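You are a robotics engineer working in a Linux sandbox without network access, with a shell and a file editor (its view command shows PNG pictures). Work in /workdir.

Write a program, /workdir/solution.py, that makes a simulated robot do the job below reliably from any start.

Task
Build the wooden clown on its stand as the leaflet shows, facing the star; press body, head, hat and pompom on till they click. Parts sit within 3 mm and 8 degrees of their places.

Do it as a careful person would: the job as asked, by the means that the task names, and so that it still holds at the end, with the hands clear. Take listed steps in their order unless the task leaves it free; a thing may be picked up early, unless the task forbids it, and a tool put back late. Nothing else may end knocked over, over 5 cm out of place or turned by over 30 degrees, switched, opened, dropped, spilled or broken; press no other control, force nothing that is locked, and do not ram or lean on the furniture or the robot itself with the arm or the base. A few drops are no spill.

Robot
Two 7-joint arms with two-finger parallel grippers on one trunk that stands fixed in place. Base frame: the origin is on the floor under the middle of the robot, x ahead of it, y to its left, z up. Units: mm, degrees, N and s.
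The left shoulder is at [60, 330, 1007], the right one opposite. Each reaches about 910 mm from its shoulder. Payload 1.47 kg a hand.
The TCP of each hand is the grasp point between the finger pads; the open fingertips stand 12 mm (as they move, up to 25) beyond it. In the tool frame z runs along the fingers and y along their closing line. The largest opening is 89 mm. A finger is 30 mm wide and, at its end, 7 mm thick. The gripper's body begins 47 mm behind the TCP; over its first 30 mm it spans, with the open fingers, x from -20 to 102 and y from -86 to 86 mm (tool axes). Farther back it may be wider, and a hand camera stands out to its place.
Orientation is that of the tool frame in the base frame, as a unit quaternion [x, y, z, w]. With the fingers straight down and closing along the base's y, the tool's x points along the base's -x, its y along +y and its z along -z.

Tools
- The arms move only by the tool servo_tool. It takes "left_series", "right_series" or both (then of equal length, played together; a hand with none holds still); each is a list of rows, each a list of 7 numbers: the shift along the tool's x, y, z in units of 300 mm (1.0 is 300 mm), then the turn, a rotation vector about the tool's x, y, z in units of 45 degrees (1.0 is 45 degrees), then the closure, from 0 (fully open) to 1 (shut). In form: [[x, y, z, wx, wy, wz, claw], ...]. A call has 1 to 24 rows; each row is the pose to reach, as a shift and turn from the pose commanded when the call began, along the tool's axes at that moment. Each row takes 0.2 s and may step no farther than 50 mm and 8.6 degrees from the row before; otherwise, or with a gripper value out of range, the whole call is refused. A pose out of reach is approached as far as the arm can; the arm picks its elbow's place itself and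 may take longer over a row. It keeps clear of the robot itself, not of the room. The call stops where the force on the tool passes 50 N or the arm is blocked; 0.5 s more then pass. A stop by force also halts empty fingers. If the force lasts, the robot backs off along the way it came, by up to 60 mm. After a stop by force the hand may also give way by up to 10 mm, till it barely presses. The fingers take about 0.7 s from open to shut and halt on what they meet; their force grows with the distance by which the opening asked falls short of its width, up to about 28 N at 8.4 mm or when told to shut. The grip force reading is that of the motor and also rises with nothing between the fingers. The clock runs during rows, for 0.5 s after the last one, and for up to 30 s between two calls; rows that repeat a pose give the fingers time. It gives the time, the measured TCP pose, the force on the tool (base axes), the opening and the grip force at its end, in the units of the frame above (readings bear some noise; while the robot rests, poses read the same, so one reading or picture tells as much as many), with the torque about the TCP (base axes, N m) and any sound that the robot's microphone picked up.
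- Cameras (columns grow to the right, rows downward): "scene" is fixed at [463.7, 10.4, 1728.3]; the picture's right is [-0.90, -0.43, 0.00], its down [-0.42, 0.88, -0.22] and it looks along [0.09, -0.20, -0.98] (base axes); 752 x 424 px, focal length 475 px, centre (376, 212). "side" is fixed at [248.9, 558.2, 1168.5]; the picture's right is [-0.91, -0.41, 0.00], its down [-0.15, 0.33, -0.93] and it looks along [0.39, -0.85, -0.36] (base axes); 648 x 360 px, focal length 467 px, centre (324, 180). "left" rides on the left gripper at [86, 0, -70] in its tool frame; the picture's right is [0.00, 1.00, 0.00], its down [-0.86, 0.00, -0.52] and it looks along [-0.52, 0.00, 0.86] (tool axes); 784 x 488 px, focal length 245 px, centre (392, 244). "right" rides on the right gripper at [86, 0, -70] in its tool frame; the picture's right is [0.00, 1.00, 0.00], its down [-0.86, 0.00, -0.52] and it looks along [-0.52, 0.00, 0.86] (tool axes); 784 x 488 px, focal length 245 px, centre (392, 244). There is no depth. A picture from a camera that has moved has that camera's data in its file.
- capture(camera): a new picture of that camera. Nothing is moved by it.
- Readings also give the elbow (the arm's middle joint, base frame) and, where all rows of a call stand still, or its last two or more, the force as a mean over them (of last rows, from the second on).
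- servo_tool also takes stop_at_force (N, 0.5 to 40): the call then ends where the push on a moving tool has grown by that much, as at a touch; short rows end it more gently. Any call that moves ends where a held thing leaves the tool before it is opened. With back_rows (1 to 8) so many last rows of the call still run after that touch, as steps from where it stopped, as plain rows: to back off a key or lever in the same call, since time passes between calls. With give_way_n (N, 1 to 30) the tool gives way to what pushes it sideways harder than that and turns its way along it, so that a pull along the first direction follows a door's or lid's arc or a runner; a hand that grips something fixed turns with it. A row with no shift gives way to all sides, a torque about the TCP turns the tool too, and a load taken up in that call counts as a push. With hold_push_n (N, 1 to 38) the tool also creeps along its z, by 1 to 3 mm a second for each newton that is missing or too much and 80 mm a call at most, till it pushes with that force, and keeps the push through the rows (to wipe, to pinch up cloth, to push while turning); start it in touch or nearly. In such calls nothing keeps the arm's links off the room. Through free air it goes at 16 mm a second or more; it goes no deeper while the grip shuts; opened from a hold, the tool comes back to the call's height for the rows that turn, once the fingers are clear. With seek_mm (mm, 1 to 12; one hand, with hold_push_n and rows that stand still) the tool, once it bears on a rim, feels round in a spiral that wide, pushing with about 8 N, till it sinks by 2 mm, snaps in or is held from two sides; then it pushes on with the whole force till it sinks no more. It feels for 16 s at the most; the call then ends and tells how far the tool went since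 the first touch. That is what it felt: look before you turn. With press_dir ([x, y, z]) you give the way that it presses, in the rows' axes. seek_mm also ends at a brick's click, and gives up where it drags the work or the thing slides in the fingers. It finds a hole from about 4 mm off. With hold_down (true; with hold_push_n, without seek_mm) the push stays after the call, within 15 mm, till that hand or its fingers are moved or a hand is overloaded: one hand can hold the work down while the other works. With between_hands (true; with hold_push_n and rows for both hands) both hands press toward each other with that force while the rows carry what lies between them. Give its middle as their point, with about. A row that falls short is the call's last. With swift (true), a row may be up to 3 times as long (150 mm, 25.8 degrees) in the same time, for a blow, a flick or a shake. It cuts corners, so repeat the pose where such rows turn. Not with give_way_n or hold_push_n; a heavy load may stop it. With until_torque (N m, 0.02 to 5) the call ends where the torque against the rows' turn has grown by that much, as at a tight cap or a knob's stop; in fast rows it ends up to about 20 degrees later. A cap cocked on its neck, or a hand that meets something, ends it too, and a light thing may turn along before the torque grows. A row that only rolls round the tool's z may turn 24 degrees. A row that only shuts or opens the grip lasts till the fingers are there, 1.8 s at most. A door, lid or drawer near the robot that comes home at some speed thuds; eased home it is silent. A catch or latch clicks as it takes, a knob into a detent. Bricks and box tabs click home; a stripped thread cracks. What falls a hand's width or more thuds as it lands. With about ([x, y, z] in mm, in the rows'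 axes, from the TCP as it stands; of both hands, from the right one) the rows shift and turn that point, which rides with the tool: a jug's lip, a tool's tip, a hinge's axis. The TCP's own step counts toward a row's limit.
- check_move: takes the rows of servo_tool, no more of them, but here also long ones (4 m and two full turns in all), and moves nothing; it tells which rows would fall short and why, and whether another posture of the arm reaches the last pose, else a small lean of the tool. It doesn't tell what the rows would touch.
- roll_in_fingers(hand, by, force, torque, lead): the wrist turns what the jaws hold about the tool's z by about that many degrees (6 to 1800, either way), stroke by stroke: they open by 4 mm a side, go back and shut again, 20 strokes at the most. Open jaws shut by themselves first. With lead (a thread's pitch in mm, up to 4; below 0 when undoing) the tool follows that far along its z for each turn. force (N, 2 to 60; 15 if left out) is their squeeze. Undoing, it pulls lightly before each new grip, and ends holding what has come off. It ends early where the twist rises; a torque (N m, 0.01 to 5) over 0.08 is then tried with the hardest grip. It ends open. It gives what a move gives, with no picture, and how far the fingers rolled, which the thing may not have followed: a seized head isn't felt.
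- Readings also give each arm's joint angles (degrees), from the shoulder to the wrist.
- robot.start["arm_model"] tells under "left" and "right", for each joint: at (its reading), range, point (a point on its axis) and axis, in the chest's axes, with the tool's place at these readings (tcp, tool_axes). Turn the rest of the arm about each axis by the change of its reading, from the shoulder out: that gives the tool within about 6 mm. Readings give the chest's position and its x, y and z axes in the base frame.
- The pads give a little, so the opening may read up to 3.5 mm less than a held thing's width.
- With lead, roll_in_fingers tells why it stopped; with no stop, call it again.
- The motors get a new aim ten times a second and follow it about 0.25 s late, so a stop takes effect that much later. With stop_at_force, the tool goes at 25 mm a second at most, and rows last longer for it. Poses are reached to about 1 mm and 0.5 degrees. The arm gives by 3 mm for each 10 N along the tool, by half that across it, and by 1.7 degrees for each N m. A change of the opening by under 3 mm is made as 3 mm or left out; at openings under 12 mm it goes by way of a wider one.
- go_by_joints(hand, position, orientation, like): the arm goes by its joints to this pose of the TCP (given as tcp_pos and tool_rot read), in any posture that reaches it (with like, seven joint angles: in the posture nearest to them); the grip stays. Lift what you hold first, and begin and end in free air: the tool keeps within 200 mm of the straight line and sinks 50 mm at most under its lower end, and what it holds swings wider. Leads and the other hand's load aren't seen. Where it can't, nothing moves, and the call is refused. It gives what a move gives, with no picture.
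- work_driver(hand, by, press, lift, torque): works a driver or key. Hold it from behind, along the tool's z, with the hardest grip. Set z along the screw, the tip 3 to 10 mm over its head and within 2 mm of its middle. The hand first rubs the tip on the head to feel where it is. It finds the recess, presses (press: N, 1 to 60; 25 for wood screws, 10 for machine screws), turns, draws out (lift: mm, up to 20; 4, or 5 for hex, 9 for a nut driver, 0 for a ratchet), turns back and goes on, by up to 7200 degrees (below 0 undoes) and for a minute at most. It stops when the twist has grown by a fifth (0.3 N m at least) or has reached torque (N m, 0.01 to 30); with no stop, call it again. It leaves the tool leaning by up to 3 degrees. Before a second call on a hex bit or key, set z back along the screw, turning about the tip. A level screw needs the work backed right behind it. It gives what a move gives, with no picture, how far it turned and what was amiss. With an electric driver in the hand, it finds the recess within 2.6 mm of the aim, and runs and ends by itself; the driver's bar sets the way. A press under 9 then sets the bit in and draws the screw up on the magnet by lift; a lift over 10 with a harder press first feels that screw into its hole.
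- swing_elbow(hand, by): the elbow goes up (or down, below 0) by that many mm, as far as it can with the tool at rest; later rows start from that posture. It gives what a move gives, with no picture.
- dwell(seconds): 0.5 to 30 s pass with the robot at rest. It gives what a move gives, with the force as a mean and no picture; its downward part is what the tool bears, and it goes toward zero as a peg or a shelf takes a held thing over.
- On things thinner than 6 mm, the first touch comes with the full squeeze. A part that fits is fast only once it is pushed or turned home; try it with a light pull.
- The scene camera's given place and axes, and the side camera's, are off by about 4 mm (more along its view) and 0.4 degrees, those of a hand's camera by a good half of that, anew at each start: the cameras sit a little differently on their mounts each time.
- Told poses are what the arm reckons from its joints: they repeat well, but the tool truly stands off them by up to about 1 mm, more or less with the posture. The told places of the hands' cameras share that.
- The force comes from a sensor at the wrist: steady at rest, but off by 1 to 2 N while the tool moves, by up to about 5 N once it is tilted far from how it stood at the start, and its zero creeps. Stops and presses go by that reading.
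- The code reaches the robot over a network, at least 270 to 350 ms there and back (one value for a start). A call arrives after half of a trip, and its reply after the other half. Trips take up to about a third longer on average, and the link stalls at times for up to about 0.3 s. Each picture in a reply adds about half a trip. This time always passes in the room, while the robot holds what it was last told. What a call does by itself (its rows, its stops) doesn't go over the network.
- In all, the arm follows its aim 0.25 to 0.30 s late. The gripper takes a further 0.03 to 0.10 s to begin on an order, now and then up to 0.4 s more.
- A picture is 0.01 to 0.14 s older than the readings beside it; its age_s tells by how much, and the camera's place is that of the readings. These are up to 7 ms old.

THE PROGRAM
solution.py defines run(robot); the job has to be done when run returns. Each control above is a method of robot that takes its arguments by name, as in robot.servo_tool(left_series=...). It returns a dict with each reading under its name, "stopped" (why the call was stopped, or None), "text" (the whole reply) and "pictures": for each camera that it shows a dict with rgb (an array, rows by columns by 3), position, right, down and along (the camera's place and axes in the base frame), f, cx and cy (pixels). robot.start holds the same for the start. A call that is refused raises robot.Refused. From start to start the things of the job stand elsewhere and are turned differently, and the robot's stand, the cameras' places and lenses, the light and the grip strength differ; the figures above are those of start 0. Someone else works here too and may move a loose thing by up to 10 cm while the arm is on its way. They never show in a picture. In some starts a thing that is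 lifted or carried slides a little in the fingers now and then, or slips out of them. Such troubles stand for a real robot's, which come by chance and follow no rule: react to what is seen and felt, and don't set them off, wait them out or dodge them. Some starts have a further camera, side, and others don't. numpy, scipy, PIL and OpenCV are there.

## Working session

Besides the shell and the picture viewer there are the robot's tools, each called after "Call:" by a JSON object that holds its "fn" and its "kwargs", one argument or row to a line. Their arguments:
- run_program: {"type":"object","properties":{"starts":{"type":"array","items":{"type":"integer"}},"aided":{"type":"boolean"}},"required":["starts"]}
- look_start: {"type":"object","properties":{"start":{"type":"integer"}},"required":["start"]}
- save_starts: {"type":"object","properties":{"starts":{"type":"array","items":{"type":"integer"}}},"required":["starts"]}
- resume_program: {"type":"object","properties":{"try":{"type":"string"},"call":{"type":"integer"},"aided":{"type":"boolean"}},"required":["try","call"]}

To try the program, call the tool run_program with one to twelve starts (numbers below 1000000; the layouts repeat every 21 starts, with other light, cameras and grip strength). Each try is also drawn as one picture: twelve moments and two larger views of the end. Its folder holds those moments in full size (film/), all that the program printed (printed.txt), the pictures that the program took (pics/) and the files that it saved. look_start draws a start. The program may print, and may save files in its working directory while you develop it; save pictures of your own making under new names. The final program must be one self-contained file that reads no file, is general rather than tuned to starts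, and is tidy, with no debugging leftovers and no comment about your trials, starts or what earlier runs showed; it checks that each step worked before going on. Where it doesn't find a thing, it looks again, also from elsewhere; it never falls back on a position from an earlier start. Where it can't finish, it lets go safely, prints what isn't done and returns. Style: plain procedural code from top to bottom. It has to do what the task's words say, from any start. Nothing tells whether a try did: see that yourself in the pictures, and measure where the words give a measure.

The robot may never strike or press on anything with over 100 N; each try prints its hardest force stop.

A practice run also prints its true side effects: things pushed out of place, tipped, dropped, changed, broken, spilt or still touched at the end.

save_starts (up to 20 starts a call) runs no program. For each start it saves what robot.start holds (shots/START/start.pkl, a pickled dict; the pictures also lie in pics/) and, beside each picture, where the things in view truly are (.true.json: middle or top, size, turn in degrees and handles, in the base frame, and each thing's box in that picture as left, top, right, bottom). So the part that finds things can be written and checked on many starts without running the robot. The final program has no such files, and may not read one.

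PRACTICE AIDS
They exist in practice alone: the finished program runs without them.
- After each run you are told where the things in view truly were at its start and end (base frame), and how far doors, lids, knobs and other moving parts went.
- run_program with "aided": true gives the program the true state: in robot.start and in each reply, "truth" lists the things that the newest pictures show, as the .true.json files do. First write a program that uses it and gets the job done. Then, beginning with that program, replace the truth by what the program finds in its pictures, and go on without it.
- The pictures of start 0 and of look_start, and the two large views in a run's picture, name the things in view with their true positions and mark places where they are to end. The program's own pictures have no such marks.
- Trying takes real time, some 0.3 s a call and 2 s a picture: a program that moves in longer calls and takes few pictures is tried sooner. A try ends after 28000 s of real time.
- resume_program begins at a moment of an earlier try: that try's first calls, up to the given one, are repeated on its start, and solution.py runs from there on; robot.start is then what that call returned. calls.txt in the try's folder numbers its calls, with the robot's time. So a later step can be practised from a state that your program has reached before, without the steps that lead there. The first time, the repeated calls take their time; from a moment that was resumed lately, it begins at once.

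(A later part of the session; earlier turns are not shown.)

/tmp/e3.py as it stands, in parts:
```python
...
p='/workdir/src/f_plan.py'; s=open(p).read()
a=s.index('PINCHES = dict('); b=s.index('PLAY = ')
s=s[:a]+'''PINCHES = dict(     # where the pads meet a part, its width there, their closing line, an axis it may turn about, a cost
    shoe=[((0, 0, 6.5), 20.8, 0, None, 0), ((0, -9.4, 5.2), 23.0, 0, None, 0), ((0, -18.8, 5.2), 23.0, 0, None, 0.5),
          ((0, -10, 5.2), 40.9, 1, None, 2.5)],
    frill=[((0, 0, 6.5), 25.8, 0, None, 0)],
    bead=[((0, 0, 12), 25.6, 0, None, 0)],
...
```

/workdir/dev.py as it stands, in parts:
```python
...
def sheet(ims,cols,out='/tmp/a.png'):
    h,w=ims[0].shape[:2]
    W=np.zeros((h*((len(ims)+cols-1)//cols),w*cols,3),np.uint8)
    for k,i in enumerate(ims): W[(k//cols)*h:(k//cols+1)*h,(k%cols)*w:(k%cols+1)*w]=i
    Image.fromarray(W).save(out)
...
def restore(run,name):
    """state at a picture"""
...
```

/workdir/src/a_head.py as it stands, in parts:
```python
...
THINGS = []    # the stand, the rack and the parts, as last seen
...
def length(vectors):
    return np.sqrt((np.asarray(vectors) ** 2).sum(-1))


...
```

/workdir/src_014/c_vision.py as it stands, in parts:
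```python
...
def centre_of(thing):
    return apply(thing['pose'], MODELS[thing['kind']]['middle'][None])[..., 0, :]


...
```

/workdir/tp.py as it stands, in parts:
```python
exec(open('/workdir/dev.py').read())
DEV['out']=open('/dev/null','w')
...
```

```bash
cd /workdir && ./lg 015_start12 2 | grep -v -E "candidate|picture|settle" | sed -n '/SEAT shoe/,$p' | cut -c1-190 | awk 'NR<=22 || /==|SETBACK|shove|found|inspected|STOPPED/' | head -70
```

```text
[174|49] SEAT shoe side 1.0 height 0.3 tilt 0.7 spin 0.1 None TRUE [-15. -11. 21.] size [23.0, 41.0, 13.0] tilt 0 yaw 0
[174|57] plan shoe right total 14.4 first 1.2 grips 768 123
[174|57] == shoe pick right tilt 30 width 20.8
[174|58] route left by [0, np.int32(164), np.int32(105), np.int32(1)] of 195 tries 15
[186|58] hop left [634.3 115.4 889.4] q [ 56. 26. -30. 131. 22. -22. -58.] dq [ 0. 0. -1. 0. -3. -0. 2.] None
[188|58] hop left [563. 241.5 966.6] q [ 24. -9. -15. 142. 7. 13. -42.] dq [-0. 0. 1. -0. 0. 0. -0.] None
[190|58] hop left [ 420. 380. 1080.] q [ -9. -39. -1. 139. 3. 60. -11.] dq [ 0. -0. -0. 0. -0. -0. 0.] None
[192|58] route right by [0, np.int32(11), np.int32(1)] of 194 tries 6
[194|58] hop right [ 749.7 -108.8 959.7] q [ 12. 32. 5. 86. 9. 34. -22.] dq [-0. 0. 1. -0. -1. 0. 1.] None
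[196|58] hop right [777.3 -99.9 809.7] q [ 12. 50. 6. 81. 10. 21. -25.] dq [-1. 0. 1. -0. -2. 0. 1.] None
[199|58] glide right [777.5 -99.9 808.9] err [ 0.2 -0.3 -0.2] F [ 0. -0.1 0.6] w 43.2 
[199|58] still there? shoe support 0.86 of 93 moved [-1. 0.4 -0. ] [-0. 0. -0.7] <err [-0.2 1.2 -0.4] tilt 0/0 yaw -1>
[200|58] glide right [782.3 -95.8 800.5] err [1.1 0.2 1.2] F [ 0.3 -0.1 0.6] w 43.2 
[203|58] glide right [794.8 -88.1 770. ] err [-0.5 -0.6 -0.7] F [-0.3 -0.2 0.3] w 43.2 
[204|58] glide right [794.7 -87.7 771.5] err [-0.1 0.4 0.5] F [-0.1 -0.2 0.3] w 43.2 
[206|58] glide right [794.6 -87.8 771.3] err [-0.1 -0.1 -0.2] F [ 0. -0.1 0.3] w 20.9 
[206|58] gripped shoe opening 20.9 of 20.8
[208|58] glide right [794.4 -87.9 806. ] err [-0.2 -0.1 -0.3] F [-0.1 -0.1 0.1] w 20.9 
[208|58] rival score 1.51 support 0.94 against 1.49 0.94 <err [-0.7 0.9 -1.2] tilt 2/0 yaw 0>
[208|58] hold shoe 1 support 0.94 of 100 score 1.49 shift [-0.1 0.1 1. ] turn [-0.1 -0.2 0.2] <err [-0.7 0.9 -0.7] tilt 0/0 yaw 0> 
[208|58] == shoe set down right tilt 30 width 20.8
[208|59] route right by [0, np.int32(162), np.int32(5), np.int32(1)] of 182 tries 12
[214|59] SETBACK the shoe slipped out of the right hand
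[233|65] found again shoe [800.5 39.4 747.3] score 1.76 <err [-0.1 1.4 0.5] tilt 180/179 yaw -0>
[273|71] inspected shoe score 1.77 <err [0.8 0.5 0.5] tilt 180/179 yaw -0>
[273|73] SETBACK no hand gets at the shoe
[273|75] SETBACK no hand gets at the shoe
[273|77] SETBACK no hand gets at the shoe
[273|80] SETBACK no hand gets at the shoe
[273|83] shove -90.0 left cost 22.1
[273|83] == shoe shove left tilt 25 width None
[340|89] found again shoe [808.3 -5.2 747.3] score 1.77 <err [-0.3 1.6 0.5] tilt 180/179 yaw 1>
[366|93] inspected shoe score 1.76 <err [-0.4 1.5 0.6] tilt 180/179 yaw 1>
[366|96] shove 90.0 right cost 17.5
[366|97] shove 120.0 right cost 27.3
[366|99] shove 150.0 right cost 24.8
[366|99] == shoe shove right tilt 59 width None
[406|101] refused left [16.1 54.3 7.9 54.6 21.2 48.1 64.8] [ 36.8 47.2 -22.4 80.2 -45.3 19.9 -15.8] other [ -0.7 -43.6 -0.4 139.7 2. 63.9 -6.6] it found no way there; nothing moved
[406|101] refused left [16.1 54.3 7.9 54.6 21.2 48.1 64.8] [ 26.4 50.7 -7.3 67.4 -12. 34. 24.5] other [ -0.7 -43.6 -0.4 139.7 2. 63.9 -6.6] it found no way there; nothing moved
[424|106] found again shoe [815.7 24.4 747.2] score 1.76 <err [0.1 0.5 0.5] tilt 180/179 yaw -0>
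[445|108] refused left [ 19.9 37.6 -3.9 70.5 4.8 59.4 -62.9] [ 37.4 64.5 -11.8 47.6 -39.2 58.5 -95.6] other [ -0.7 -43.6 -0.4 139.7 2.1 63.9 -6.7] it found no way there; nothing moved
[456|112] inspected shoe score 1.57 <err [0. 0.6 0.5] tilt 180/179 yaw 0>
[456|114] SETBACK no hand gets at the shoe
[456|116] shove 60.0 right cost 7.4
[456|116] == shoe shove right tilt 44 width None
[498|118] refused left [ 7.6 54.5 19.9 75.4 31.4 13.5 21.7] [ 29.7 47.8 -17.7 73.4 -28.6 18.9 -35.6] other [ -0.6 -43.8 -0.6 140. 2.1 63.7 -6.8] it found no way there; nothing moved
[513|122] found again shoe [830.8 53.6 747.2] score 1.78 <err [0.2 0.8 0.5] tilt 180/179 yaw -0>
[513|122] refused left [ 17.8 56.1 -0.8 60.1 1.3 44.4 -13.7] [ 5.4 54.1 15.8 67.5 44.6 34.8 59.8] other [ -0.6 -43.8 -0.6 140. 2.1 63.7 -6.8] it found no way there; nothing moved
[543|128] inspected shoe score 1.74 <err [0.1 0.9 0.5] tilt 180/179 yaw -1>
[543|138] == shoe pick left tilt 30 width 23.0
[567|138] SETBACK the shoe is not where it was
[612|145] inspected shoe score 0.92 <err [-9.3 10.8 5.8] tilt 134/179 yaw 95>
[716|157] inspected shoe score 0.62 <err [-108.7 297.2 0.1] tilt 137/0 yaw 23>
[716|157] SETBACK the shoe is nowhere to be seen
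[841|173] inspected shoe score 0.65 <err [-115. 289.7 9.2] tilt 145/0 yaw 92>
[841|173] SETBACK the shoe is nowhere to be seen
```

View /workdir/runs/015_start12/film.png

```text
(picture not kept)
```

```bash
cd /workdir && ./lg 015_start12 2 543 570 | grep -v -E "candidate|settle" | cut -c1-200 | tail -14; ./lg 015_start12 2 208 215 | cut -c1-200 | tail -4; cat > when.py <<'EOF'
exec(open('/workdir/dev.py').read())
# when.py run name : when did a thing truly move
last=None
for f in sorted(glob.glob(f'/workdir/runs/{sys.argv[1]}/p[0-9]*.pkl')):
    s=pickle.load(open(f,'rb'))
    now=[(t['centre'],t['tilt'],t['yaw']) for t in s['truth'] or [] if sys.argv[2] in t['name']]
    if now and (last is None or len(now)!=len(last) or any(length(np.subtract(a[0],b[0]))>float(sys.argv[3] if len(sys.argv)>3 else 4) for a,b in zip(now,last))): print(f[-8:-4],'%.0f'%s['time'],s['hand'],s['tag'],now); last=now
EOF
./py when.py 015_start12 balloon; sed -n '/^20[89]\|^1[0-9][0-9] 2[01]/p' runs/015_start12/calls.txt | head
```

```text
[543|124] picture p050 left shoe shove
[543|128] inspected shoe score 1.74 <err [0.1 0.9 0.5] tilt 180/179 yaw -1>
[543|138] plan shoe left total 15.2 first 2.2 grips 768 127
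[543|138] == shoe pick left tilt 30 width 23.0
[543|138] route left by [0, np.int32(2), np.int32(160), np.int32(1)] of 190 tries 8
[559|138] hop left [810.6 73.8 882.9] q [ 26. 49. -9. 85. -5. -3. -150.] dq [-0. -0. -0. -0. -1. 0. 1.] None
[562|138] hop left [853.4 66.3 956.8] q [ 21. 50. -4. 72. -4. 3. -66.] dq [-0. 0. 1. -0. -1. 1. 1.] None
[564|138] hop left [808.4 61.2 810.9] q [20. 59. -0. 65. -1. 26. 2.] dq [-0. -0. 0. 0. -0. -0. -0.] None
[567|138] glide left [808.4 61.7 811.5] err [-0.1 0. -0.1] F [ 0.4 0.5 -0.1] w 44.3 
[567|138] picture p051 left shoe pick
[567|138] still there? shoe support 0.13 of 98 moved [-2. 0.2 0. ] [-0. -0. -0.3] <err [-55.9 18.1 0.5] tilt 180/179 yaw -5>
[567|138] SETBACK the shoe is not where it was
[567|139] route left by [0, np.int32(2), np.int32(1)] of 54 tries 0
[570|139] hop left [808.9 61.4 852.2] q [20. 55. -0. 65. -1. 30. 2.] dq [ 0. 0. -0. -0. -0. 0. -0.] None
[211|59] HEARD thud
[211|59] hop right [762.2 -17.2 965.1] q [ 20. 40. 6. 74. -14. 34. 73.] dq [ -1. 4. -1. -2. 7. -0. -23.] stopped (right hand): the held thing left the tool; the commanded pose is now the measured one
[214|59] SETBACK the shoe slipped out of the right hand
[214|60] route right by [0, np.int32(3), np.int32(1)] of 56 tries 0
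p001 13 right  [([725.0, 17.0, 801.0], 5, -90.0)]
p033 326 right shoe shove [([449.0, 392.0, 1088.0], 113, 82.0)]
p039 404 left shoe shove [([785.0, 22.0, 863.0], 70, -158.0)]
p040 416 left shoe shove [([813.0, 62.0, 861.0], 102, 19.0)]
p041 424 left shoe shove [([797.0, 32.0, 867.0], 83, -40.0)]
p042 437 left shoe shove [([790.0, 79.0, 811.0], 62, -134.0)]
p043 450 left shoe shove [([770.0, 19.0, 839.0], 49, -12.0)]
p044 456 left shoe shove [([764.0, 70.0, 821.0], 61, -47.0)]
p045 498 left shoe shove [([814.0, 49.0, 838.0], 84, -120.0)]
p046 506 left shoe shove [([849.0, 81.0, 853.0], 104, 18.0)]
p047 513 left shoe shove [([821.0, 96.0, 841.0], 111, 56.0)]
p048 524 left shoe shove [([795.0, 61.0, 813.0], 46, -124.0)]
p049 535 left shoe shove [([758.0, 44.0, 838.0], 54, 4.0)]
p050 543 left shoe shove [([797.0, 57.0, 823.0], 51, -51.0)]
p051 567 left shoe pick [([863.0, 135.0, 749.0], 83, -137.0)]
104 200.5 s servo_tool
105 202.8 s servo_tool
106 203.8 s servo_tool
107 205.7 s servo_tool
108 207.6 s servo_tool
109 208.0 s capture
110 211.4 s go_by_joints
111 214.4 s dwell
112 216.8 s go_by_joints
113 218.0 s go_by_joints
```

```bash
cd /workdir && ./lg 015_start12 2 273 330 | grep -v -E "candidate|settle|no hand" | cut -c1-180 | sed -n '4,26p'; ./py - <<'EOF'
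exec(open('/workdir/dev.py').read())
fs=['/workdir/runs/015_start12/p%03d.png'%n for n in (32,33,39)]
sheet([cv2.resize(np.array(Image.open(f).convert('RGB')),None,fx=.6,fy=.6,interpolation=cv2.INTER_AREA) for f in fs],3)
s=restore('015_start12','p032'); print([(t['kind'],centre_of(t),t['pose'][:3,2]) for t in THINGS if t['kind'] in('balloon','rack')])
EOF
```

```text
[273|83] shove -90.0 left cost 22.1
[273|83] == shoe shove left tilt 25 width None
[291|83] glide left [721.7 23.7 837.5] err [0.2 0.6 0.2] F [1. 1.4 0.3] w 25.6 
[291|84] route left by [0, np.int32(29), np.int32(1)] of 182 tries 57
[295|84] hop left [ 804.5 258.2 1251. ] q [-20. 25. 35. 94. 10. -26. 125.] dq [-1. 0. 1. -0. 1. 0. -1.] None
[298|84] hop left [ 860.5 181.5 1021.8] q [-5. 42. 21. 76. 14. 10. 35.] dq [-1. 0. 2. 0. -2. -0. 1.] None
[301|84] hop left [786.1 87.2 811.7] q [ 11. 59. 6. 59. 17. 45. -53.] dq [-0. 0. 0. -0. -1. 0. 1.] None
[304|84] glide left [788.6 83.2 801.1] err [-0.2 0.4 0.2] F [ 0.1 0.3 -0.7] w 24.8 
[307|84] glide left [796.2 71.3 771.6] err [0.2 0.4 0.6] F [-1.1 1.4 2.5] w 24.8 
[308|84] glide left [795.1 61.3 769.3] err [-1.1 38.9 -2.3] F [-0.1 0.2 -0.3] w 24.8 stopped in row 4 (left hand): the force on the tool changed by as much as was asked; the c
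[312|84] glide left [797.4 23.1 773.4] err [1.2 0.7 1.8] F [ 0.1 0.5 -0.7] w 24.8 
[314|84] glide left [786.9 42.1 813.6] err [-0.3 -0.2 -0.5] F [-0.1 0.4 -1.1] w 24.8 
[316|84] hop left [ 671.2 243.9 1045.8] q [ 3. 12. 3. 95. 9. 53. -29.] dq [ 0. -0. -0. -0. 0. 0. -0.] None
[318|84] hop left [ 420. 380. 1080.] q [ -9. -39. -1. 139. 3. 60. -11.] dq [-0. -0. 0. -0. -0. -0. 0.] None
[322|85] hop right [ 647.3 -259.1 1045. ] q [ 15. 3. -6. 111. -9. 39. -17.] dq [-3. 0. 3. -0. -0. 0. 0.] None
[325|85] hop right [780.2 -69. 836. ] q [ 30. 49. -12. 82. -19. 15. -28.] dq [-0. -0. 0. 0. 0. -0. -0.] None
[326|85] watch right no. 0 cost 3.5 range 105 slope 24 azimuth -16
[326|85] picture p033 right shoe shove
[326|85] route right by [0, np.int32(48), np.int32(1)] of 56 tries 3
[329|85] hop right [805.6 37.7 950.7] q [ 25. 53. 2. 58. 0. 28. -38.] dq [-0. 0. 1. -0. -1. 0. 1.] None
[('balloon', array([726.5 ,  16.21, 823.55]), array([ 0.06, -0.06,  1.  ])), ('rack', array([639.59,  20.81, 747.94]), array([0., 0., 1.]))]
```

View /tmp/a.png

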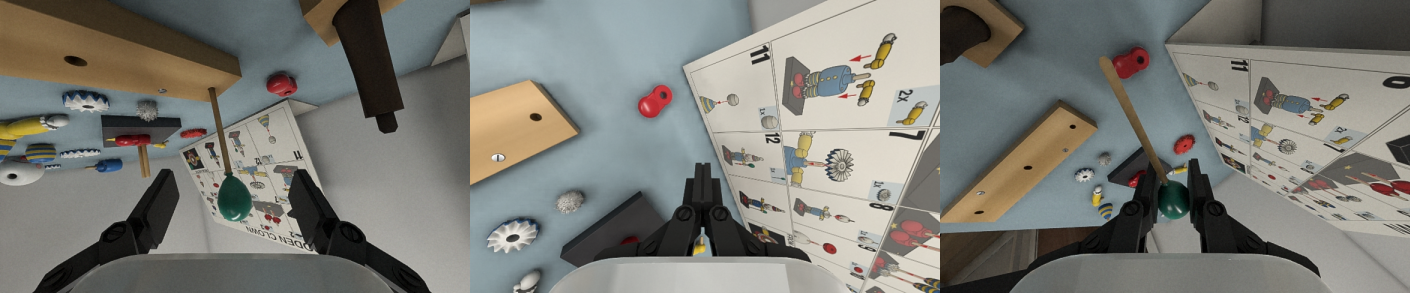

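```bash
cd /workdir && ls && wc -l src/*.py && cat src/a_head.py src/d_arms.py
```

```text
ba_dev.py
build.py
calfit.py
crop.py
crops.py
dev.py
e1.py
e2.py
e3.py
e4.py
e5.py
ed.py
geo.py
groups.py
kin.py
lg
lib0.py
lib1.py
mont.py
pics
py
runs
shapefit.py
shapes.tpl
shapevals.pkl
shots
show_truth.py
solution.py
src
src_014
start0
tp.py
when.py
x_collect.py
x_survey.py
   107 src/a_head.py
    28 src/a_log.py
    61 src/b_shapes.py
    42 src/b_shapes2.py
    90 src/b_shapes3.py
   300 src/c_vision.py
   229 src/c_vision2.py
   390 src/d_arms.py
   199 src/e_survey.py
   336 src/f_plan.py
   613 src/g_hands.py
   103 src/h_job.py
  2498 total
"""Builds the wooden clown on its stand.

The hand cameras survey the table and calibrate themselves, and a model of every part is fitted
to the pictures.  Each part is then picked up, passed to the other hand or set down again where
the first grip does not suit its place, lined up over its peg while the free hand watches,
lowered by feel, pressed home if it clicks, and checked.

Units are mm, degrees and N.  A pose is a 4 x 4 matrix in the base frame.
"""
import cv2
import numpy as np
from scipy import ndimage
from scipy.sparse.csgraph import dijkstra
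from scipy.spatial import ConvexHull
from scipy.spatial.transform import Rotation

HANDS = ('right', 'left')
OTHER = {'right': 'left', 'left': 'right'}
FULL_OPENING = 88.9
UP = np.array([0.0, 0.0, 1.0])
RNG = np.random.default_rng(0)

STEPS = dict(      # the leaflet: each part's seats on the stand (x, y, z, turn), how far its peg goes in, and whose it is
    shoe=dict(seats=((-15, 0, 14.5, 0), (15, 0, 14.5, 0)), entry=59.5, carrier='stand'),
    frill=dict(seats=((-15, 0, 26.8, 0), (15, 0, 26.8, 0)), entry=47.2, carrier='stand'),
    bead=dict(seats=((-15, 0, 35, 0), (15, 0, 35, 0)), entry=39, carrier='stand'),
    body=dict(seats=((0, 0, 59.6, 0),), entry=14.4, carrier='stand'),
    arm=dict(seats=((-19, 0, 98.2, 180), (19, 0, 98.2, 0)), entry=10.4, carrier='body'),
    ruff=dict(seats=((0, 0, 113, 0),), entry=22.5, carrier='body'),
    head=dict(seats=((0, 0, 122.4, 0),), entry=13.2, carrier='body'),
    hair=dict(seats=((0, 0, 162.4, 0),), entry=20, carrier='head'),
    hat=dict(seats=((0, 0, 170.6, 0),), entry=11.8, carrier='head'),
    pompom=dict(seats=((0, 0, 196.6, 0),), entry=7, carrier='hat'),
    balloon=dict(seats=((42, 28, 2, 0),), entry=12, carrier='stand'))
CLICKING = dict(body=(52.8, 8), head=(39.9, 5.8), hat=(25.9, 5), pompom=(16, 0))   # top face and width of the peg on it
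LOOSE = ('shoe', 'frill', 'bead', 'ruff', 'hair', 'balloon')
ROUND = ('frill', 'bead', 'ruff', 'hair', 'hat', 'pompom', 'balloon')
TWO_SIDED = ('frill', 'bead', 'ruff', 'hair')

LINK = {}      # the robot, and how many clicks it has heard
ARMS = {}      # for each hand: its kinematic chain, its readings, its camera and what it holds
ROOM = {}      # table, wall, leaflet and clutter, as surveyed
THINGS = []    # the stand, the rack and the parts, as last seen


# ---------------------------------------------------------------- poses

def frame(position=(0, 0, 0), rotation=np.eye(3)):
    """A pose, or an array of poses, from positions and rotation matrices."""
    position, rotation = np.asarray(position, float), np.asarray(rotation, float)
    pose = np.zeros(np.broadcast_shapes(position.shape[:-1], rotation.shape[:-2]) + (4, 4))
    pose[..., :3, :3], pose[..., :3, 3], pose[..., 3, 3] = rotation, position, 1
    return pose


def turn(axes, *angles):
    """Rotation matrices for successive turns about the moving axes, as in turn('ZY', 90, 45)."""
    angles = np.stack(np.broadcast_arrays(*angles), -1)
    matrices = Rotation.from_euler(axes, angles.reshape(-1, len(axes)), degrees=True).as_matrix()
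    return matrices.reshape(angles.shape[:-1] + (3, 3))


def from_vector(vector):
    return Rotation.from_rotvec(vector, degrees=True).as_matrix()


def to_vector(rotation):
    return Rotation.from_matrix(rotation).as_rotvec(degrees=True)


def invert(pose):
    back = np.swapaxes(pose[..., :3, :3], -1, -2)
    return frame(-(back @ pose[..., :3, 3:])[..., 0], back)


def apply(pose, points):
    """Points (n x 3) carried by a pose, or by each of several poses."""
    return points @ np.swapaxes(pose[..., :3, :3], -1, -2) + pose[..., None, :3, 3]


def shifted(pose, shift):
    return frame(pose[..., :3, 3] + shift, pose[..., :3, :3])


def backed(tools, distance):
    return shifted(tools, -distance * tools[..., :3, 2])


def length(vectors):
    return np.sqrt((np.asarray(vectors) ** 2).sum(-1))


def unit(vectors):
    return vectors / (length(vectors)[..., None] + 1e-12)


def angle_between(a, b):
    return np.degrees(np.arccos(np.clip((unit(a) * unit(b)).sum(-1), -1, 1)))


def heading(vector):
    return np.degrees(np.arctan2(vector[..., 1], vector[..., 0]))


def aim(azimuth, tilt, roll=0.0):
    """Tool axes with the fingers tilted from straight down towards an azimuth; camera uppermost at no roll."""
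    return turn('ZY', azimuth, -np.asarray(tilt)) @ np.diag([1.0, -1.0, -1.0]) @ turn('Z', roll)
# ---------------------------------------------------------------- arms

JOINT_LOW = np.array([-165, -105, -165, 30, -165, -75, -168.0])
JOINT_HIGH = np.array([165, 108, 165, 170, 165, 140, 168.0])
LINK_RADII = np.array([65, 65, 68, 62, 62, 58, 52, 46, 42, 48, 56, 54, 56, 48, 46.0])
RAISES = ((40, 0, 0), (90, 0, 0), (0, 0, 60), (40, 50, 0), (150, 30, 0), (90, 90, 0), (30, 0, 130))   # up, in, back
EMPTY = 1.5            # fingers that shut further than this hold nothing


class Setback(Exception):
    """A step did not work as planned and has to be planned anew."""


class NoWay(Setback):
    """An arm was not moved, as no free way was found for it."""


def take_readings(reply):
    for hand in HANDS:
        ARMS[hand].update(
            pose=frame(reply[hand + '_tcp_pos'], Rotation.from_quat(reply[hand + '_tool_rot']).as_matrix()),
            joints=np.array(reply[hand + '_joint angles']), opening=reply[hand + '_width'],
            force=np.array(reply[hand + '_force']))
    LINK['time'] = reply['time']  # DEV
    heard = reply.get('text', '').partition('heard:')[2].partition('\n')[0]
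    if heard: log('HEARD', heard)  # DEV
    LINK['clicks'] = LINK.get('clicks', 0) + ('snap' in heard or 'click' in heard)
    return reply


def load_arms(start):
    chest = np.array(start['chest position'])
    for hand in HANDS:
        model = start['arm_model'][hand]
        axes = unit(np.array(model['axis'], float))
        tool = Rotation.from_matrix(np.array(model['tool_axes']).T).as_matrix()
        ARMS[hand] = dict(zero=np.array(model['at']), axes=axes, pivots=np.array(model['point']) + chest,
                          skews=np.array([np.cross(np.eye(3), axis) for axis in axes]),
                          tool=frame(np.array(model['tcp']) + chest, tool),
                          claw=0.0, mount=np.eye(4), load=None, trail=[], barred=[])
    take_readings(start)


def forward(hand, joints):
    """Tool poses for rows of joint angles, with a point on each joint's axis and that axis."""
    arm = ARMS[hand]
    angles = np.radians(np.atleast_2d(joints) - arm['zero'])[..., None, None]
    rotation, shift = np.tile(np.eye(3), (len(angles), 1, 1)), 0
    pivots, axes = [], []
    for i, skew in enumerate(arm['skews']):
        pivots.append(rotation @ arm['pivots'][i] + shift)
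        axes.append(rotation @ arm['axes'][i])
        rotation = rotation @ (np.eye(3) + np.sin(angles[:, i]) * skew + (1 - np.cos(angles[:, i])) * (skew @ skew))
        shift = pivots[-1] - rotation @ arm['pivots'][i]
    return frame(shift, rotation) @ arm['tool'], np.stack(pivots, 1), np.stack(axes, 1)


def inverse(hand, poses, seed=None, rounds=30):
    """Joint angles for tool poses, and which are reached.  The elbow is kept upright and off the wall."""
    poses = poses.reshape(-1, 4, 4)
    joints = np.tile([0.0, 30, 0, 80, 0, 45, 0], (len(poses), 1))
    if seed is None:
        side = 1 if hand == 'right' else -1
        joints[:, 0] = side * heading(poses[:, :3, 3] - 200 * poses[:, :3, 2] - ARMS[hand]['pivots'][0])
        rest = np.swapaxes(forward(hand, joints)[0][:, :3, :3], 1, 2) @ poses[:, :3, :3]
        roll = np.arctan2(rest[:, 1, 0] - rest[:, 0, 1], rest[:, 0, 0] + rest[:, 1, 1])
        joints[:, 6] = np.clip(side * np.degrees(roll), -165, 165)
    else:
        joints[:] = seed
    for step in range(rounds):
        now, pivots, axes = forward(hand, joints)
        error = np.c_[(poses[:, :3, 3] - now[:, :3, 3]) / 250,
                      np.radians(to_vector(poses[:, :3, :3] @ np.swapaxes(now[:, :3, :3], 1, 2)))]
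        columns = np.concatenate([np.cross(axes, now[:, None, :3, 3] - pivots) / 250, axes], 2)
        jacobian = np.swapaxes(columns, 1, 2)
        early = step < rounds - 6
        pull = -np.radians(joints) * [0, 0, 0.3, 0, 0.09, 0, 0] * (early and seed is None)
        if early and hand == 'right':
            forearm = pivots[:, 3] + 40 * axes[:, 4] - 72 * axes[:, 3]
            inward = np.cross(axes[:, :3], forearm[:, None] - pivots[:, :3])[..., 1]
            pull[:, :3] += inward * np.maximum(0, ROOM['wall'] + 135 - forearm[:, 1:2]) / 50000
        damped = jacobian @ columns + np.eye(6) * (0.01 if early else 1e-4)
        change = columns @ np.linalg.solve(damped, error[..., None] - jacobian @ pull[..., None])
        change = np.degrees(change[..., 0] + pull)
        change *= np.minimum(1, 20 / (np.abs(change).max(1, keepdims=True) + 1e-9))
        joints = np.clip(joints + change, JOINT_LOW, JOINT_HIGH)
    now = forward(hand, joints)[0]
    return joints, (length(poses[:, :3, 3] - now[:, :3, 3]) < 1) & (np.abs(poses - now)[:, :3, :3].max((1, 2)) < 0.006)


def strain(joints):
    """Grows from nothing as postures near a joint's limit or a straight arm."""
    slack = np.minimum(joints - JOINT_LOW, JOINT_HIGH - joints)
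    return (np.maximum(0, 1 - slack / 20) ** 2).sum(-1)


def link_balls(hand, joints):
    """Tool poses, and the centres of balls (with LINK_RADII) that cover the arm."""
    poses, pivots, axes = forward(hand, joints)
    side = 1 if hand == 'left' else -1
    shoulder, elbow, wrist = pivots[:, 1], pivots[:, 3], pivots[:, 4]
    upper, fore, elbow_out, wrist_out = (side * axes[:, i] * sign for i, sign in ((2, -1), (4, -1), (3, 1), (5, 1)))
    flange, knuckle = (poses[:, :3, 3] - back * poses[:, :3, 2] for back in (150, 250))
    return poses, np.stack([
        shoulder + 130 * upper, shoulder + 215 * upper, elbow - 20 * elbow_out, elbow + 72 * elbow_out,
        wrist - 310 * fore + 55 * elbow_out, wrist - 245 * fore + 20 * elbow_out, wrist - 180 * fore,
        wrist - 120 * fore + 55 * wrist_out, wrist - 60 * fore + 80 * wrist_out, wrist + 70 * wrist_out,
        wrist - 15 * wrist_out, (wrist + knuckle) / 2, knuckle, (knuckle + flange) / 2, flange], 1)


def edge_gap(points, lean=0.0):
    """How far points are from the side wall and from the foot of the leaflets, or from their leaning face."""
    ahead = np.interp(points[..., 1], *ROOM['leaflet']) - points[..., 0]
    return np.minimum(points[..., 1] - ROOM['wall'], 0.96 * ahead + lean * (points[..., 2] - ROOM['top']))


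def room_gap(points):
    """How far points are from the table top, the side wall and the leaflets."""
    return np.minimum(points[..., 2] - ROOM['top'], edge_gap(points, 0.28))


def trunk_gap(points):
    """How far points are from the robot's trunk, which lies between, behind and below the shoulders."""
    mirrored = np.stack([points[..., 0], np.abs(points[..., 1]), points[..., 2]], -1)
    return length(np.maximum(mirrored - ARMS['left']['pivots'][1], 0)) - 75


def hand_points(opening):
    opening = round(opening)
    if ('skin', opening) not in MODELS:
        pieces = hand_pieces(opening)
        MODELS['skin', opening] = np.concatenate([surface(pieces[:6], 4)[0], surface(pieces[6:], 9)[0]]
                                                 + [piece['corners'] for piece in pieces])
    return MODELS['skin', opening]


def hand_gap(poses, opening, points, most=60.0):
    """How far a hand at each of these poses stays from some points, up to most."""
    gaps = np.full(len(poses), float(most))
    if not len(poses):
        return gaps
    spots = poses[:, :3, 3]
    points = points[((points > spots.min(0) - 180 - most) & (points < spots.max(0) + 180 + most)).all(1)]
    for start in range(0, len(poses) if len(points) else 0, 64):
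        back = invert(poses[start:start + 64]).astype(np.float32)
        x, y, z = np.swapaxes(back[:, :3, :3] @ points.T.astype(np.float32) + back[:, :3, 3:], 0, 1)
        y = np.abs(y)
        near = (z < 26 + most) & (z > -160 - most) & (y < opening / 2 + 48 + most) & (np.abs(x - 30) < 88 + most)
        near &= (z < -45 + most) | ((np.abs(x) < 19 + most) & (y < opening / 2 + 42 + most))
        owner = start + np.nonzero(near)[0]
        pieces = hand_pieces(opening)
        np.minimum.at(gaps, owner, distance_to(pieces[:10:2] + pieces[10:], np.c_[x[near], y[near], z[near]]))
    return gaps


def points_of(things, spacing=None):
    points = np.concatenate([apply(thing['pose'], MODELS[thing['kind']]['points']) for thing in things]
                            + [np.zeros((0, 3))])
    return points if spacing is None else points[thin_out(points, spacing)]


def known_things(*but):
    return [thing for thing in THINGS if not thing.get('lost') and all(thing is not other for other in but)]


def standing_things():
    return [thing for thing in known_things() if all(thing is not ARMS[hand]['load'] for hand in HANDS)]


def arm_gaps(hand, joints, obstacles, other_joints=None):
    """How far an arm's links, short of the hand, stay from the room, the trunk, some points and the other arm."""
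    poses, balls = link_balls(hand, joints)
    gaps = np.minimum((room_gap(balls) - LINK_RADII).min(1), (trunk_gap(balls) - LINK_RADII)[:, 2:].min(1))
    high = obstacles[obstacles[:, 2] > balls[..., 2].min() - 120]
    if len(high):
        high = high[thin_out(high, 15)]
        gaps = np.minimum(gaps, (length(balls[:, 6:, None] - high).min(2) - LINK_RADII[6:]).min(1))
    if other_joints is not None:
        other_poses, others = link_balls(OTHER[hand], other_joints)
        apart = length(balls[:, :, None] - others[:, None]) - LINK_RADII[:, None] - LINK_RADII
        gaps = np.minimum(gaps, apart.min((1, 2)))
        for tools, links in ((poses, others), (other_poses, balls)):
            for back, radius in ((0, 35), (70, 60)):
                apart = length(backed(tools, back)[:, None, :3, 3] - links) - LINK_RADII - radius
                gaps = np.minimum(gaps, apart[:, :-2].min(1))
    return gaps


def free_gaps(hand, joints, obstacles, other_joints=None):
    """How far an arm, its hand and its load stay from everything, the other arm included."""
    arm, other = ARMS[hand], ARMS[OTHER[hand]]
    other_joints = other['joints'] if other_joints is None else other_joints
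    other_pose, other_balls = link_balls(OTHER[hand], other_joints)
    beside = [obstacles, apply(other_pose[0], hand_points(other['opening']))]
    if other['load'] is not None:
        beside.append(apply(other_pose[0] @ other['grip'], MODELS[other['load']['kind']]['points'][::4]))
    beside = np.concatenate(beside)
    poses = forward(hand, joints)[0]
    corners = np.concatenate([piece['corners'] for piece in hand_pieces(arm['opening'])])
    gaps = np.minimum(arm_gaps(hand, joints, beside, other_joints), hand_gap(poses, arm['opening'], beside))
    if arm['load'] is not None:
        model = MODELS[arm['load']['kind']]
        corners = np.concatenate([corners, apply(arm['grip'], model['hull'][thin_out(model['hull'], 8)])])
        for i, local in enumerate(apply(invert(poses @ arm['grip']), beside)):
            near = local[length(local - model['middle']) < model['radius'] + 30]
            gaps[i] = distance_to(model['core'], near).min(initial=gaps[i])
    corners = apply(poses, corners)
    gaps = np.minimum(gaps, (length(corners[:, :, None] - other_balls[0]) - LINK_RADII).min((1, 2)))
    return np.minimum(gaps, room_gap(corners).min(1))


def all_obstacles():
    return np.concatenate([points_of(standing_things(), 6), ROOM['clutter']])


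def leg_is_free(hand, start, end, obstacles):
    """Whether the straight way between two postures keeps clear, with the hand ahead and a load over the table."""
    arm = ARMS[hand]
    way = np.linspace(start, end, int(np.abs(end - start).max() / 3) + 3)
    ahead = forward(hand, way)[0][:, 0, 3]
    if ahead.min() < min(320 if arm['load'] is None else ROOM['front'] + 30, ahead[0], ahead[-1]) - 15:
        return False
    if any(np.abs(way - barred).max(1).min() < min(8, np.abs(start - barred).max()) for barred in arm['barred'][-4:]):
        return False
    ends = free_gaps(hand, way[[0, -1]], obstacles)
    needed = np.min([np.minimum(20, ends[i] - 3 + 0.4 * np.abs(way - way[i]).max(1)) for i in (0, -1)], 0)
    coarse = np.arange(len(way)) % 4 == 2
    return all((free_gaps(hand, way[some], obstacles) >= needed[some]).all() for some in (coarse, ~coarse) if some.any())


def waypoints(hand, ends, obstacles, count):
    """Free postures for a way between two ends: raised from them, passed lately, and at random towards parking."""
    arm = ARMS[hand]
    poses = forward(hand, ends)[0]
    back = unit(arm['pivots'][0] - poses[:, :3, 3]) * [1, 1, 0]
    raised = [shifted(backed(poses, retreat), rise * UP + draw * back) for rise, draw, retreat in RAISES]
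    raised, reached = inverse(hand, np.array(raised), np.tile(ends, (len(RAISES), 1)), 14)
    enough = np.tile(np.minimum(20, free_gaps(hand, ends, obstacles)), len(RAISES))
    raised = raised[reached & (free_gaps(hand, raised, obstacles) >= enough)]
    strays = ends[0] + RNG.random((count, 1)) * (ends[1] - ends[0])
    strays += RNG.random((count, 1)) * (arm['parked'] - strays) * [1, 1, 1, 1, 0.5, 0.5, 0]
    strays += RNG.normal(0, 1, (count, 7)) * [10, 10, 8, 10, 20, 20, 20]
    others = np.clip([*arm['trail'][-8:], arm['parked'], *strays], JOINT_LOW + 3, JOINT_HIGH - 3)
    others = others[(forward(hand, others)[0][:, 0, 3] > 330) & (free_gaps(hand, others, obstacles) > 25)]
    return np.concatenate([raised, others])


def route(hand, goal, patience):
    """Postures that lead the arm freely to a goal: the shortest way by waypoints, whose legs are checked as needed."""
    ends, obstacles = np.array([ARMS[hand]['joints'], goal]), all_obstacles()
    if leg_is_free(hand, *ends, obstacles):
        return [goal]
    nodes = np.concatenate([ends, waypoints(hand, ends, obstacles, min(patience, 200))])
    costs = length((nodes[:, None] - nodes) * [1, 1, 0.7, 1, 0.4, 0.5, 0.3])
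    costs += costs ** 2 / 150 + 15
    costs[0, 1] = costs[1, 0] = np.inf
    proven = np.zeros(costs.shape, bool)
    for _ in range(patience):
        onward = dijkstra(costs, indices=1, return_predecessors=True)[1]
        if onward[0] < 0:
            break
        way = [0]
        while way[-1] != 1:
            way.append(onward[way[-1]])
        for a, b in sorted(zip(way, way[1:]), key=lambda leg: min(leg)):
            proven[a, b] = proven[b, a] = proven[a, b] or leg_is_free(hand, nodes[a], nodes[b], obstacles)
            if not proven[a, b]:
                costs[[a, b]] += 6 * ~proven[[a, b]]
                costs[a, b] = np.inf
                costs = np.maximum(costs, costs.T)
                break
        else:
            log('route', hand, 'by', way, 'of', len(nodes), 'tries', _)  # DEV
            return list(nodes[way[1:]])
    raise NoWay('no free way for the %s arm' % hand)


def hop_size(hand, start, end, most):
    """The share of a leg that go_by_joints can take at once, with the tool near its straight line."""
    hops = np.ceil(np.abs(end - start).max() / most + 1e-6)
    while hops < 10:
        spots = forward(hand, np.linspace(start, start + (end - start) / hops, 12))[0][:, :3, 3]
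        if (length(spots - np.linspace(spots[0], spots[-1], 12)).max() < 110
                and spots[:, 2].min() > spots[[0, -1], 2].min() - 25):
            break
        hops += 1
    return 1 / hops


def travel(hand, goal, patience=400):
    """Takes an arm to a posture through free air."""
    arm, most = ARMS[hand], 100.0
    way = route(hand, goal, patience)
    arm['trail'] += [arm['joints'], *way[:-1]]
    for _ in range(60):
        share = hop_size(hand, arm['joints'], way[0], most)
        hop = share * (way[0] - arm['joints'])
        posture = arm['joints'] + hop
        pose = forward(hand, posture)[0][0]
        try:
            reply = take_readings(LINK['robot'].go_by_joints(
                hand=hand, position=pose[:3, 3].tolist(), like=posture.tolist(),
                orientation=Rotation.from_matrix(pose[:3, :3]).as_quat().tolist()))
            most = min(100.0, 1.3 * most)
        except LINK['robot'].Refused as refusal:
            log('refused', hand, arm['joints'], posture, 'other', ARMS[OTHER[hand]]['joints'], refusal)  # DEV
            if np.abs(hop).max() > 15:
                most = 0.6 * np.abs(hop).max()
                continue
            reply = glide(hand, [pose], stop_at_force=10)
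        log('hop', hand, pose[:3, 3], 'q', posture.round(), 'dq', (arm['joints'] - posture).round(), reply['stopped'])  # DEV
        carry_loads(reply)
        if reply['stopped'] or length(arm['pose'][:3, 3] - pose[:3, 3]) > 15:
            log('STOPPED', remarks(reply), arm['pose'][:3, 3], pose[:3, 3])  # DEV
            arm['barred'].append(posture)
            raise Setback('the %s arm was stopped on its way' % hand)
        if np.abs(arm['joints'] - posture).max() > 40:
            way = route(hand, goal, patience)
        elif share == 1:
            way = way[1:]
            if not way:
                return carry_loads(take_readings(LINK['robot'].dwell(seconds=0.5)))
    raise Setback('the %s arm does not arrive' % hand)


def carry_loads(reply):
    """Moves what the hands hold along with them, and notices when it is gone."""
    if 'left the tool' in (reply['stopped'] or ''):
        take_readings(LINK['robot'].dwell(seconds=2))
    for hand in HANDS:
        arm = ARMS[hand]
        part = arm['load']
        if part is not None:
            part['pose'] = arm['pose'] @ arm['grip']
            if arm['opening'] < EMPTY:
                arm['load'] = None
                part.update(lost='seat' not in part, fallen=True, looked=False)
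                raise Setback('the %s slipped out of the %s hand' % (part['kind'], hand))


def glide(hand, goals, stride=25.0, rest=0, **options):
    """Moves the tool along straight lines through some poses, by at most stride mm a row."""
    arm = ARMS[hand]
    here, way = arm['pose'], []
    for goal in goals:
        shift, swing = goal[:3, 3] - here[:3, 3], to_vector(goal[:3, :3] @ here[:3, :3].T)
        count = int(max(1, np.ceil(length(shift) / stride), np.ceil(length(swing) / 5)))
        shares = np.arange(1, count + 1)[:, None] / count
        way += list(frame(here[:3, 3] + shares * shift, from_vector(shares * swing) @ here[:3, :3]))
        here = goal
    way += [here] * rest
    here = arm['pose']
    while way:
        steps = invert(here) @ np.array(way[:24])
        rows = np.c_[steps[:, :3, 3] / 300, to_vector(steps[:, :3, :3]) / 45, np.full(len(steps), arm['claw'])]
        reply = take_readings(LINK['robot'].servo_tool(**{hand + '_series': rows.tolist()}, **options))
        here, way = way[:24][-1], way[24:]
        log('glide', hand, arm['pose'][:3, 3], 'err', arm['pose'][:3, 3] - here[:3, 3], 'F', arm['force'], 'w', arm['opening'], (reply['stopped'] or '')[:90])  # DEV
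        carry_loads(reply)
        if reply['stopped']:
            break
    return reply


def set_opening(hand, opening):
    """Moves the fingers and waits for them; an opening of nothing grips with full force."""
    ARMS[hand]['claw'] = float(np.clip(1 - opening / FULL_OPENING, 0, 1))
    return glide(hand, [ARMS[hand]['pose']], rest=2)


def snapshot(hand):
    """A picture from a hand's camera, with the places of both hands in it."""
    arm = ARMS[hand]
    shot = LINK['robot'].capture(camera=hand)
    picture = picture_from(shot['pictures'][hand])
    arm['pose'] = picture['told'] @ invert(CAMERA_MOUNT)
    carry_loads(shot)
    picture.update(hand=hand, pose=picture['told'] @ arm['mount'],
                   hands=[(hand_pieces(ARMS[h]['opening'])[:10 if h == hand else None], ARMS[h]['pose']) for h in HANDS])
    if 'table' in arm:
        develop(picture, arm['table'])
    keep(picture, shot)  # DEV
    return picture


def picture_from(shot):
    axes = Rotation.from_matrix(np.array([shot['right'], shot['down'], shot['along']]).T).as_matrix()
    pose = frame(shot['position'], axes)
    return dict(raw=shot['rgb'], told=pose, pose=pose, f=shot['f'], centre=np.array([shot['cx'], shot['cy']], float),
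                hand=None, hands=[])
```

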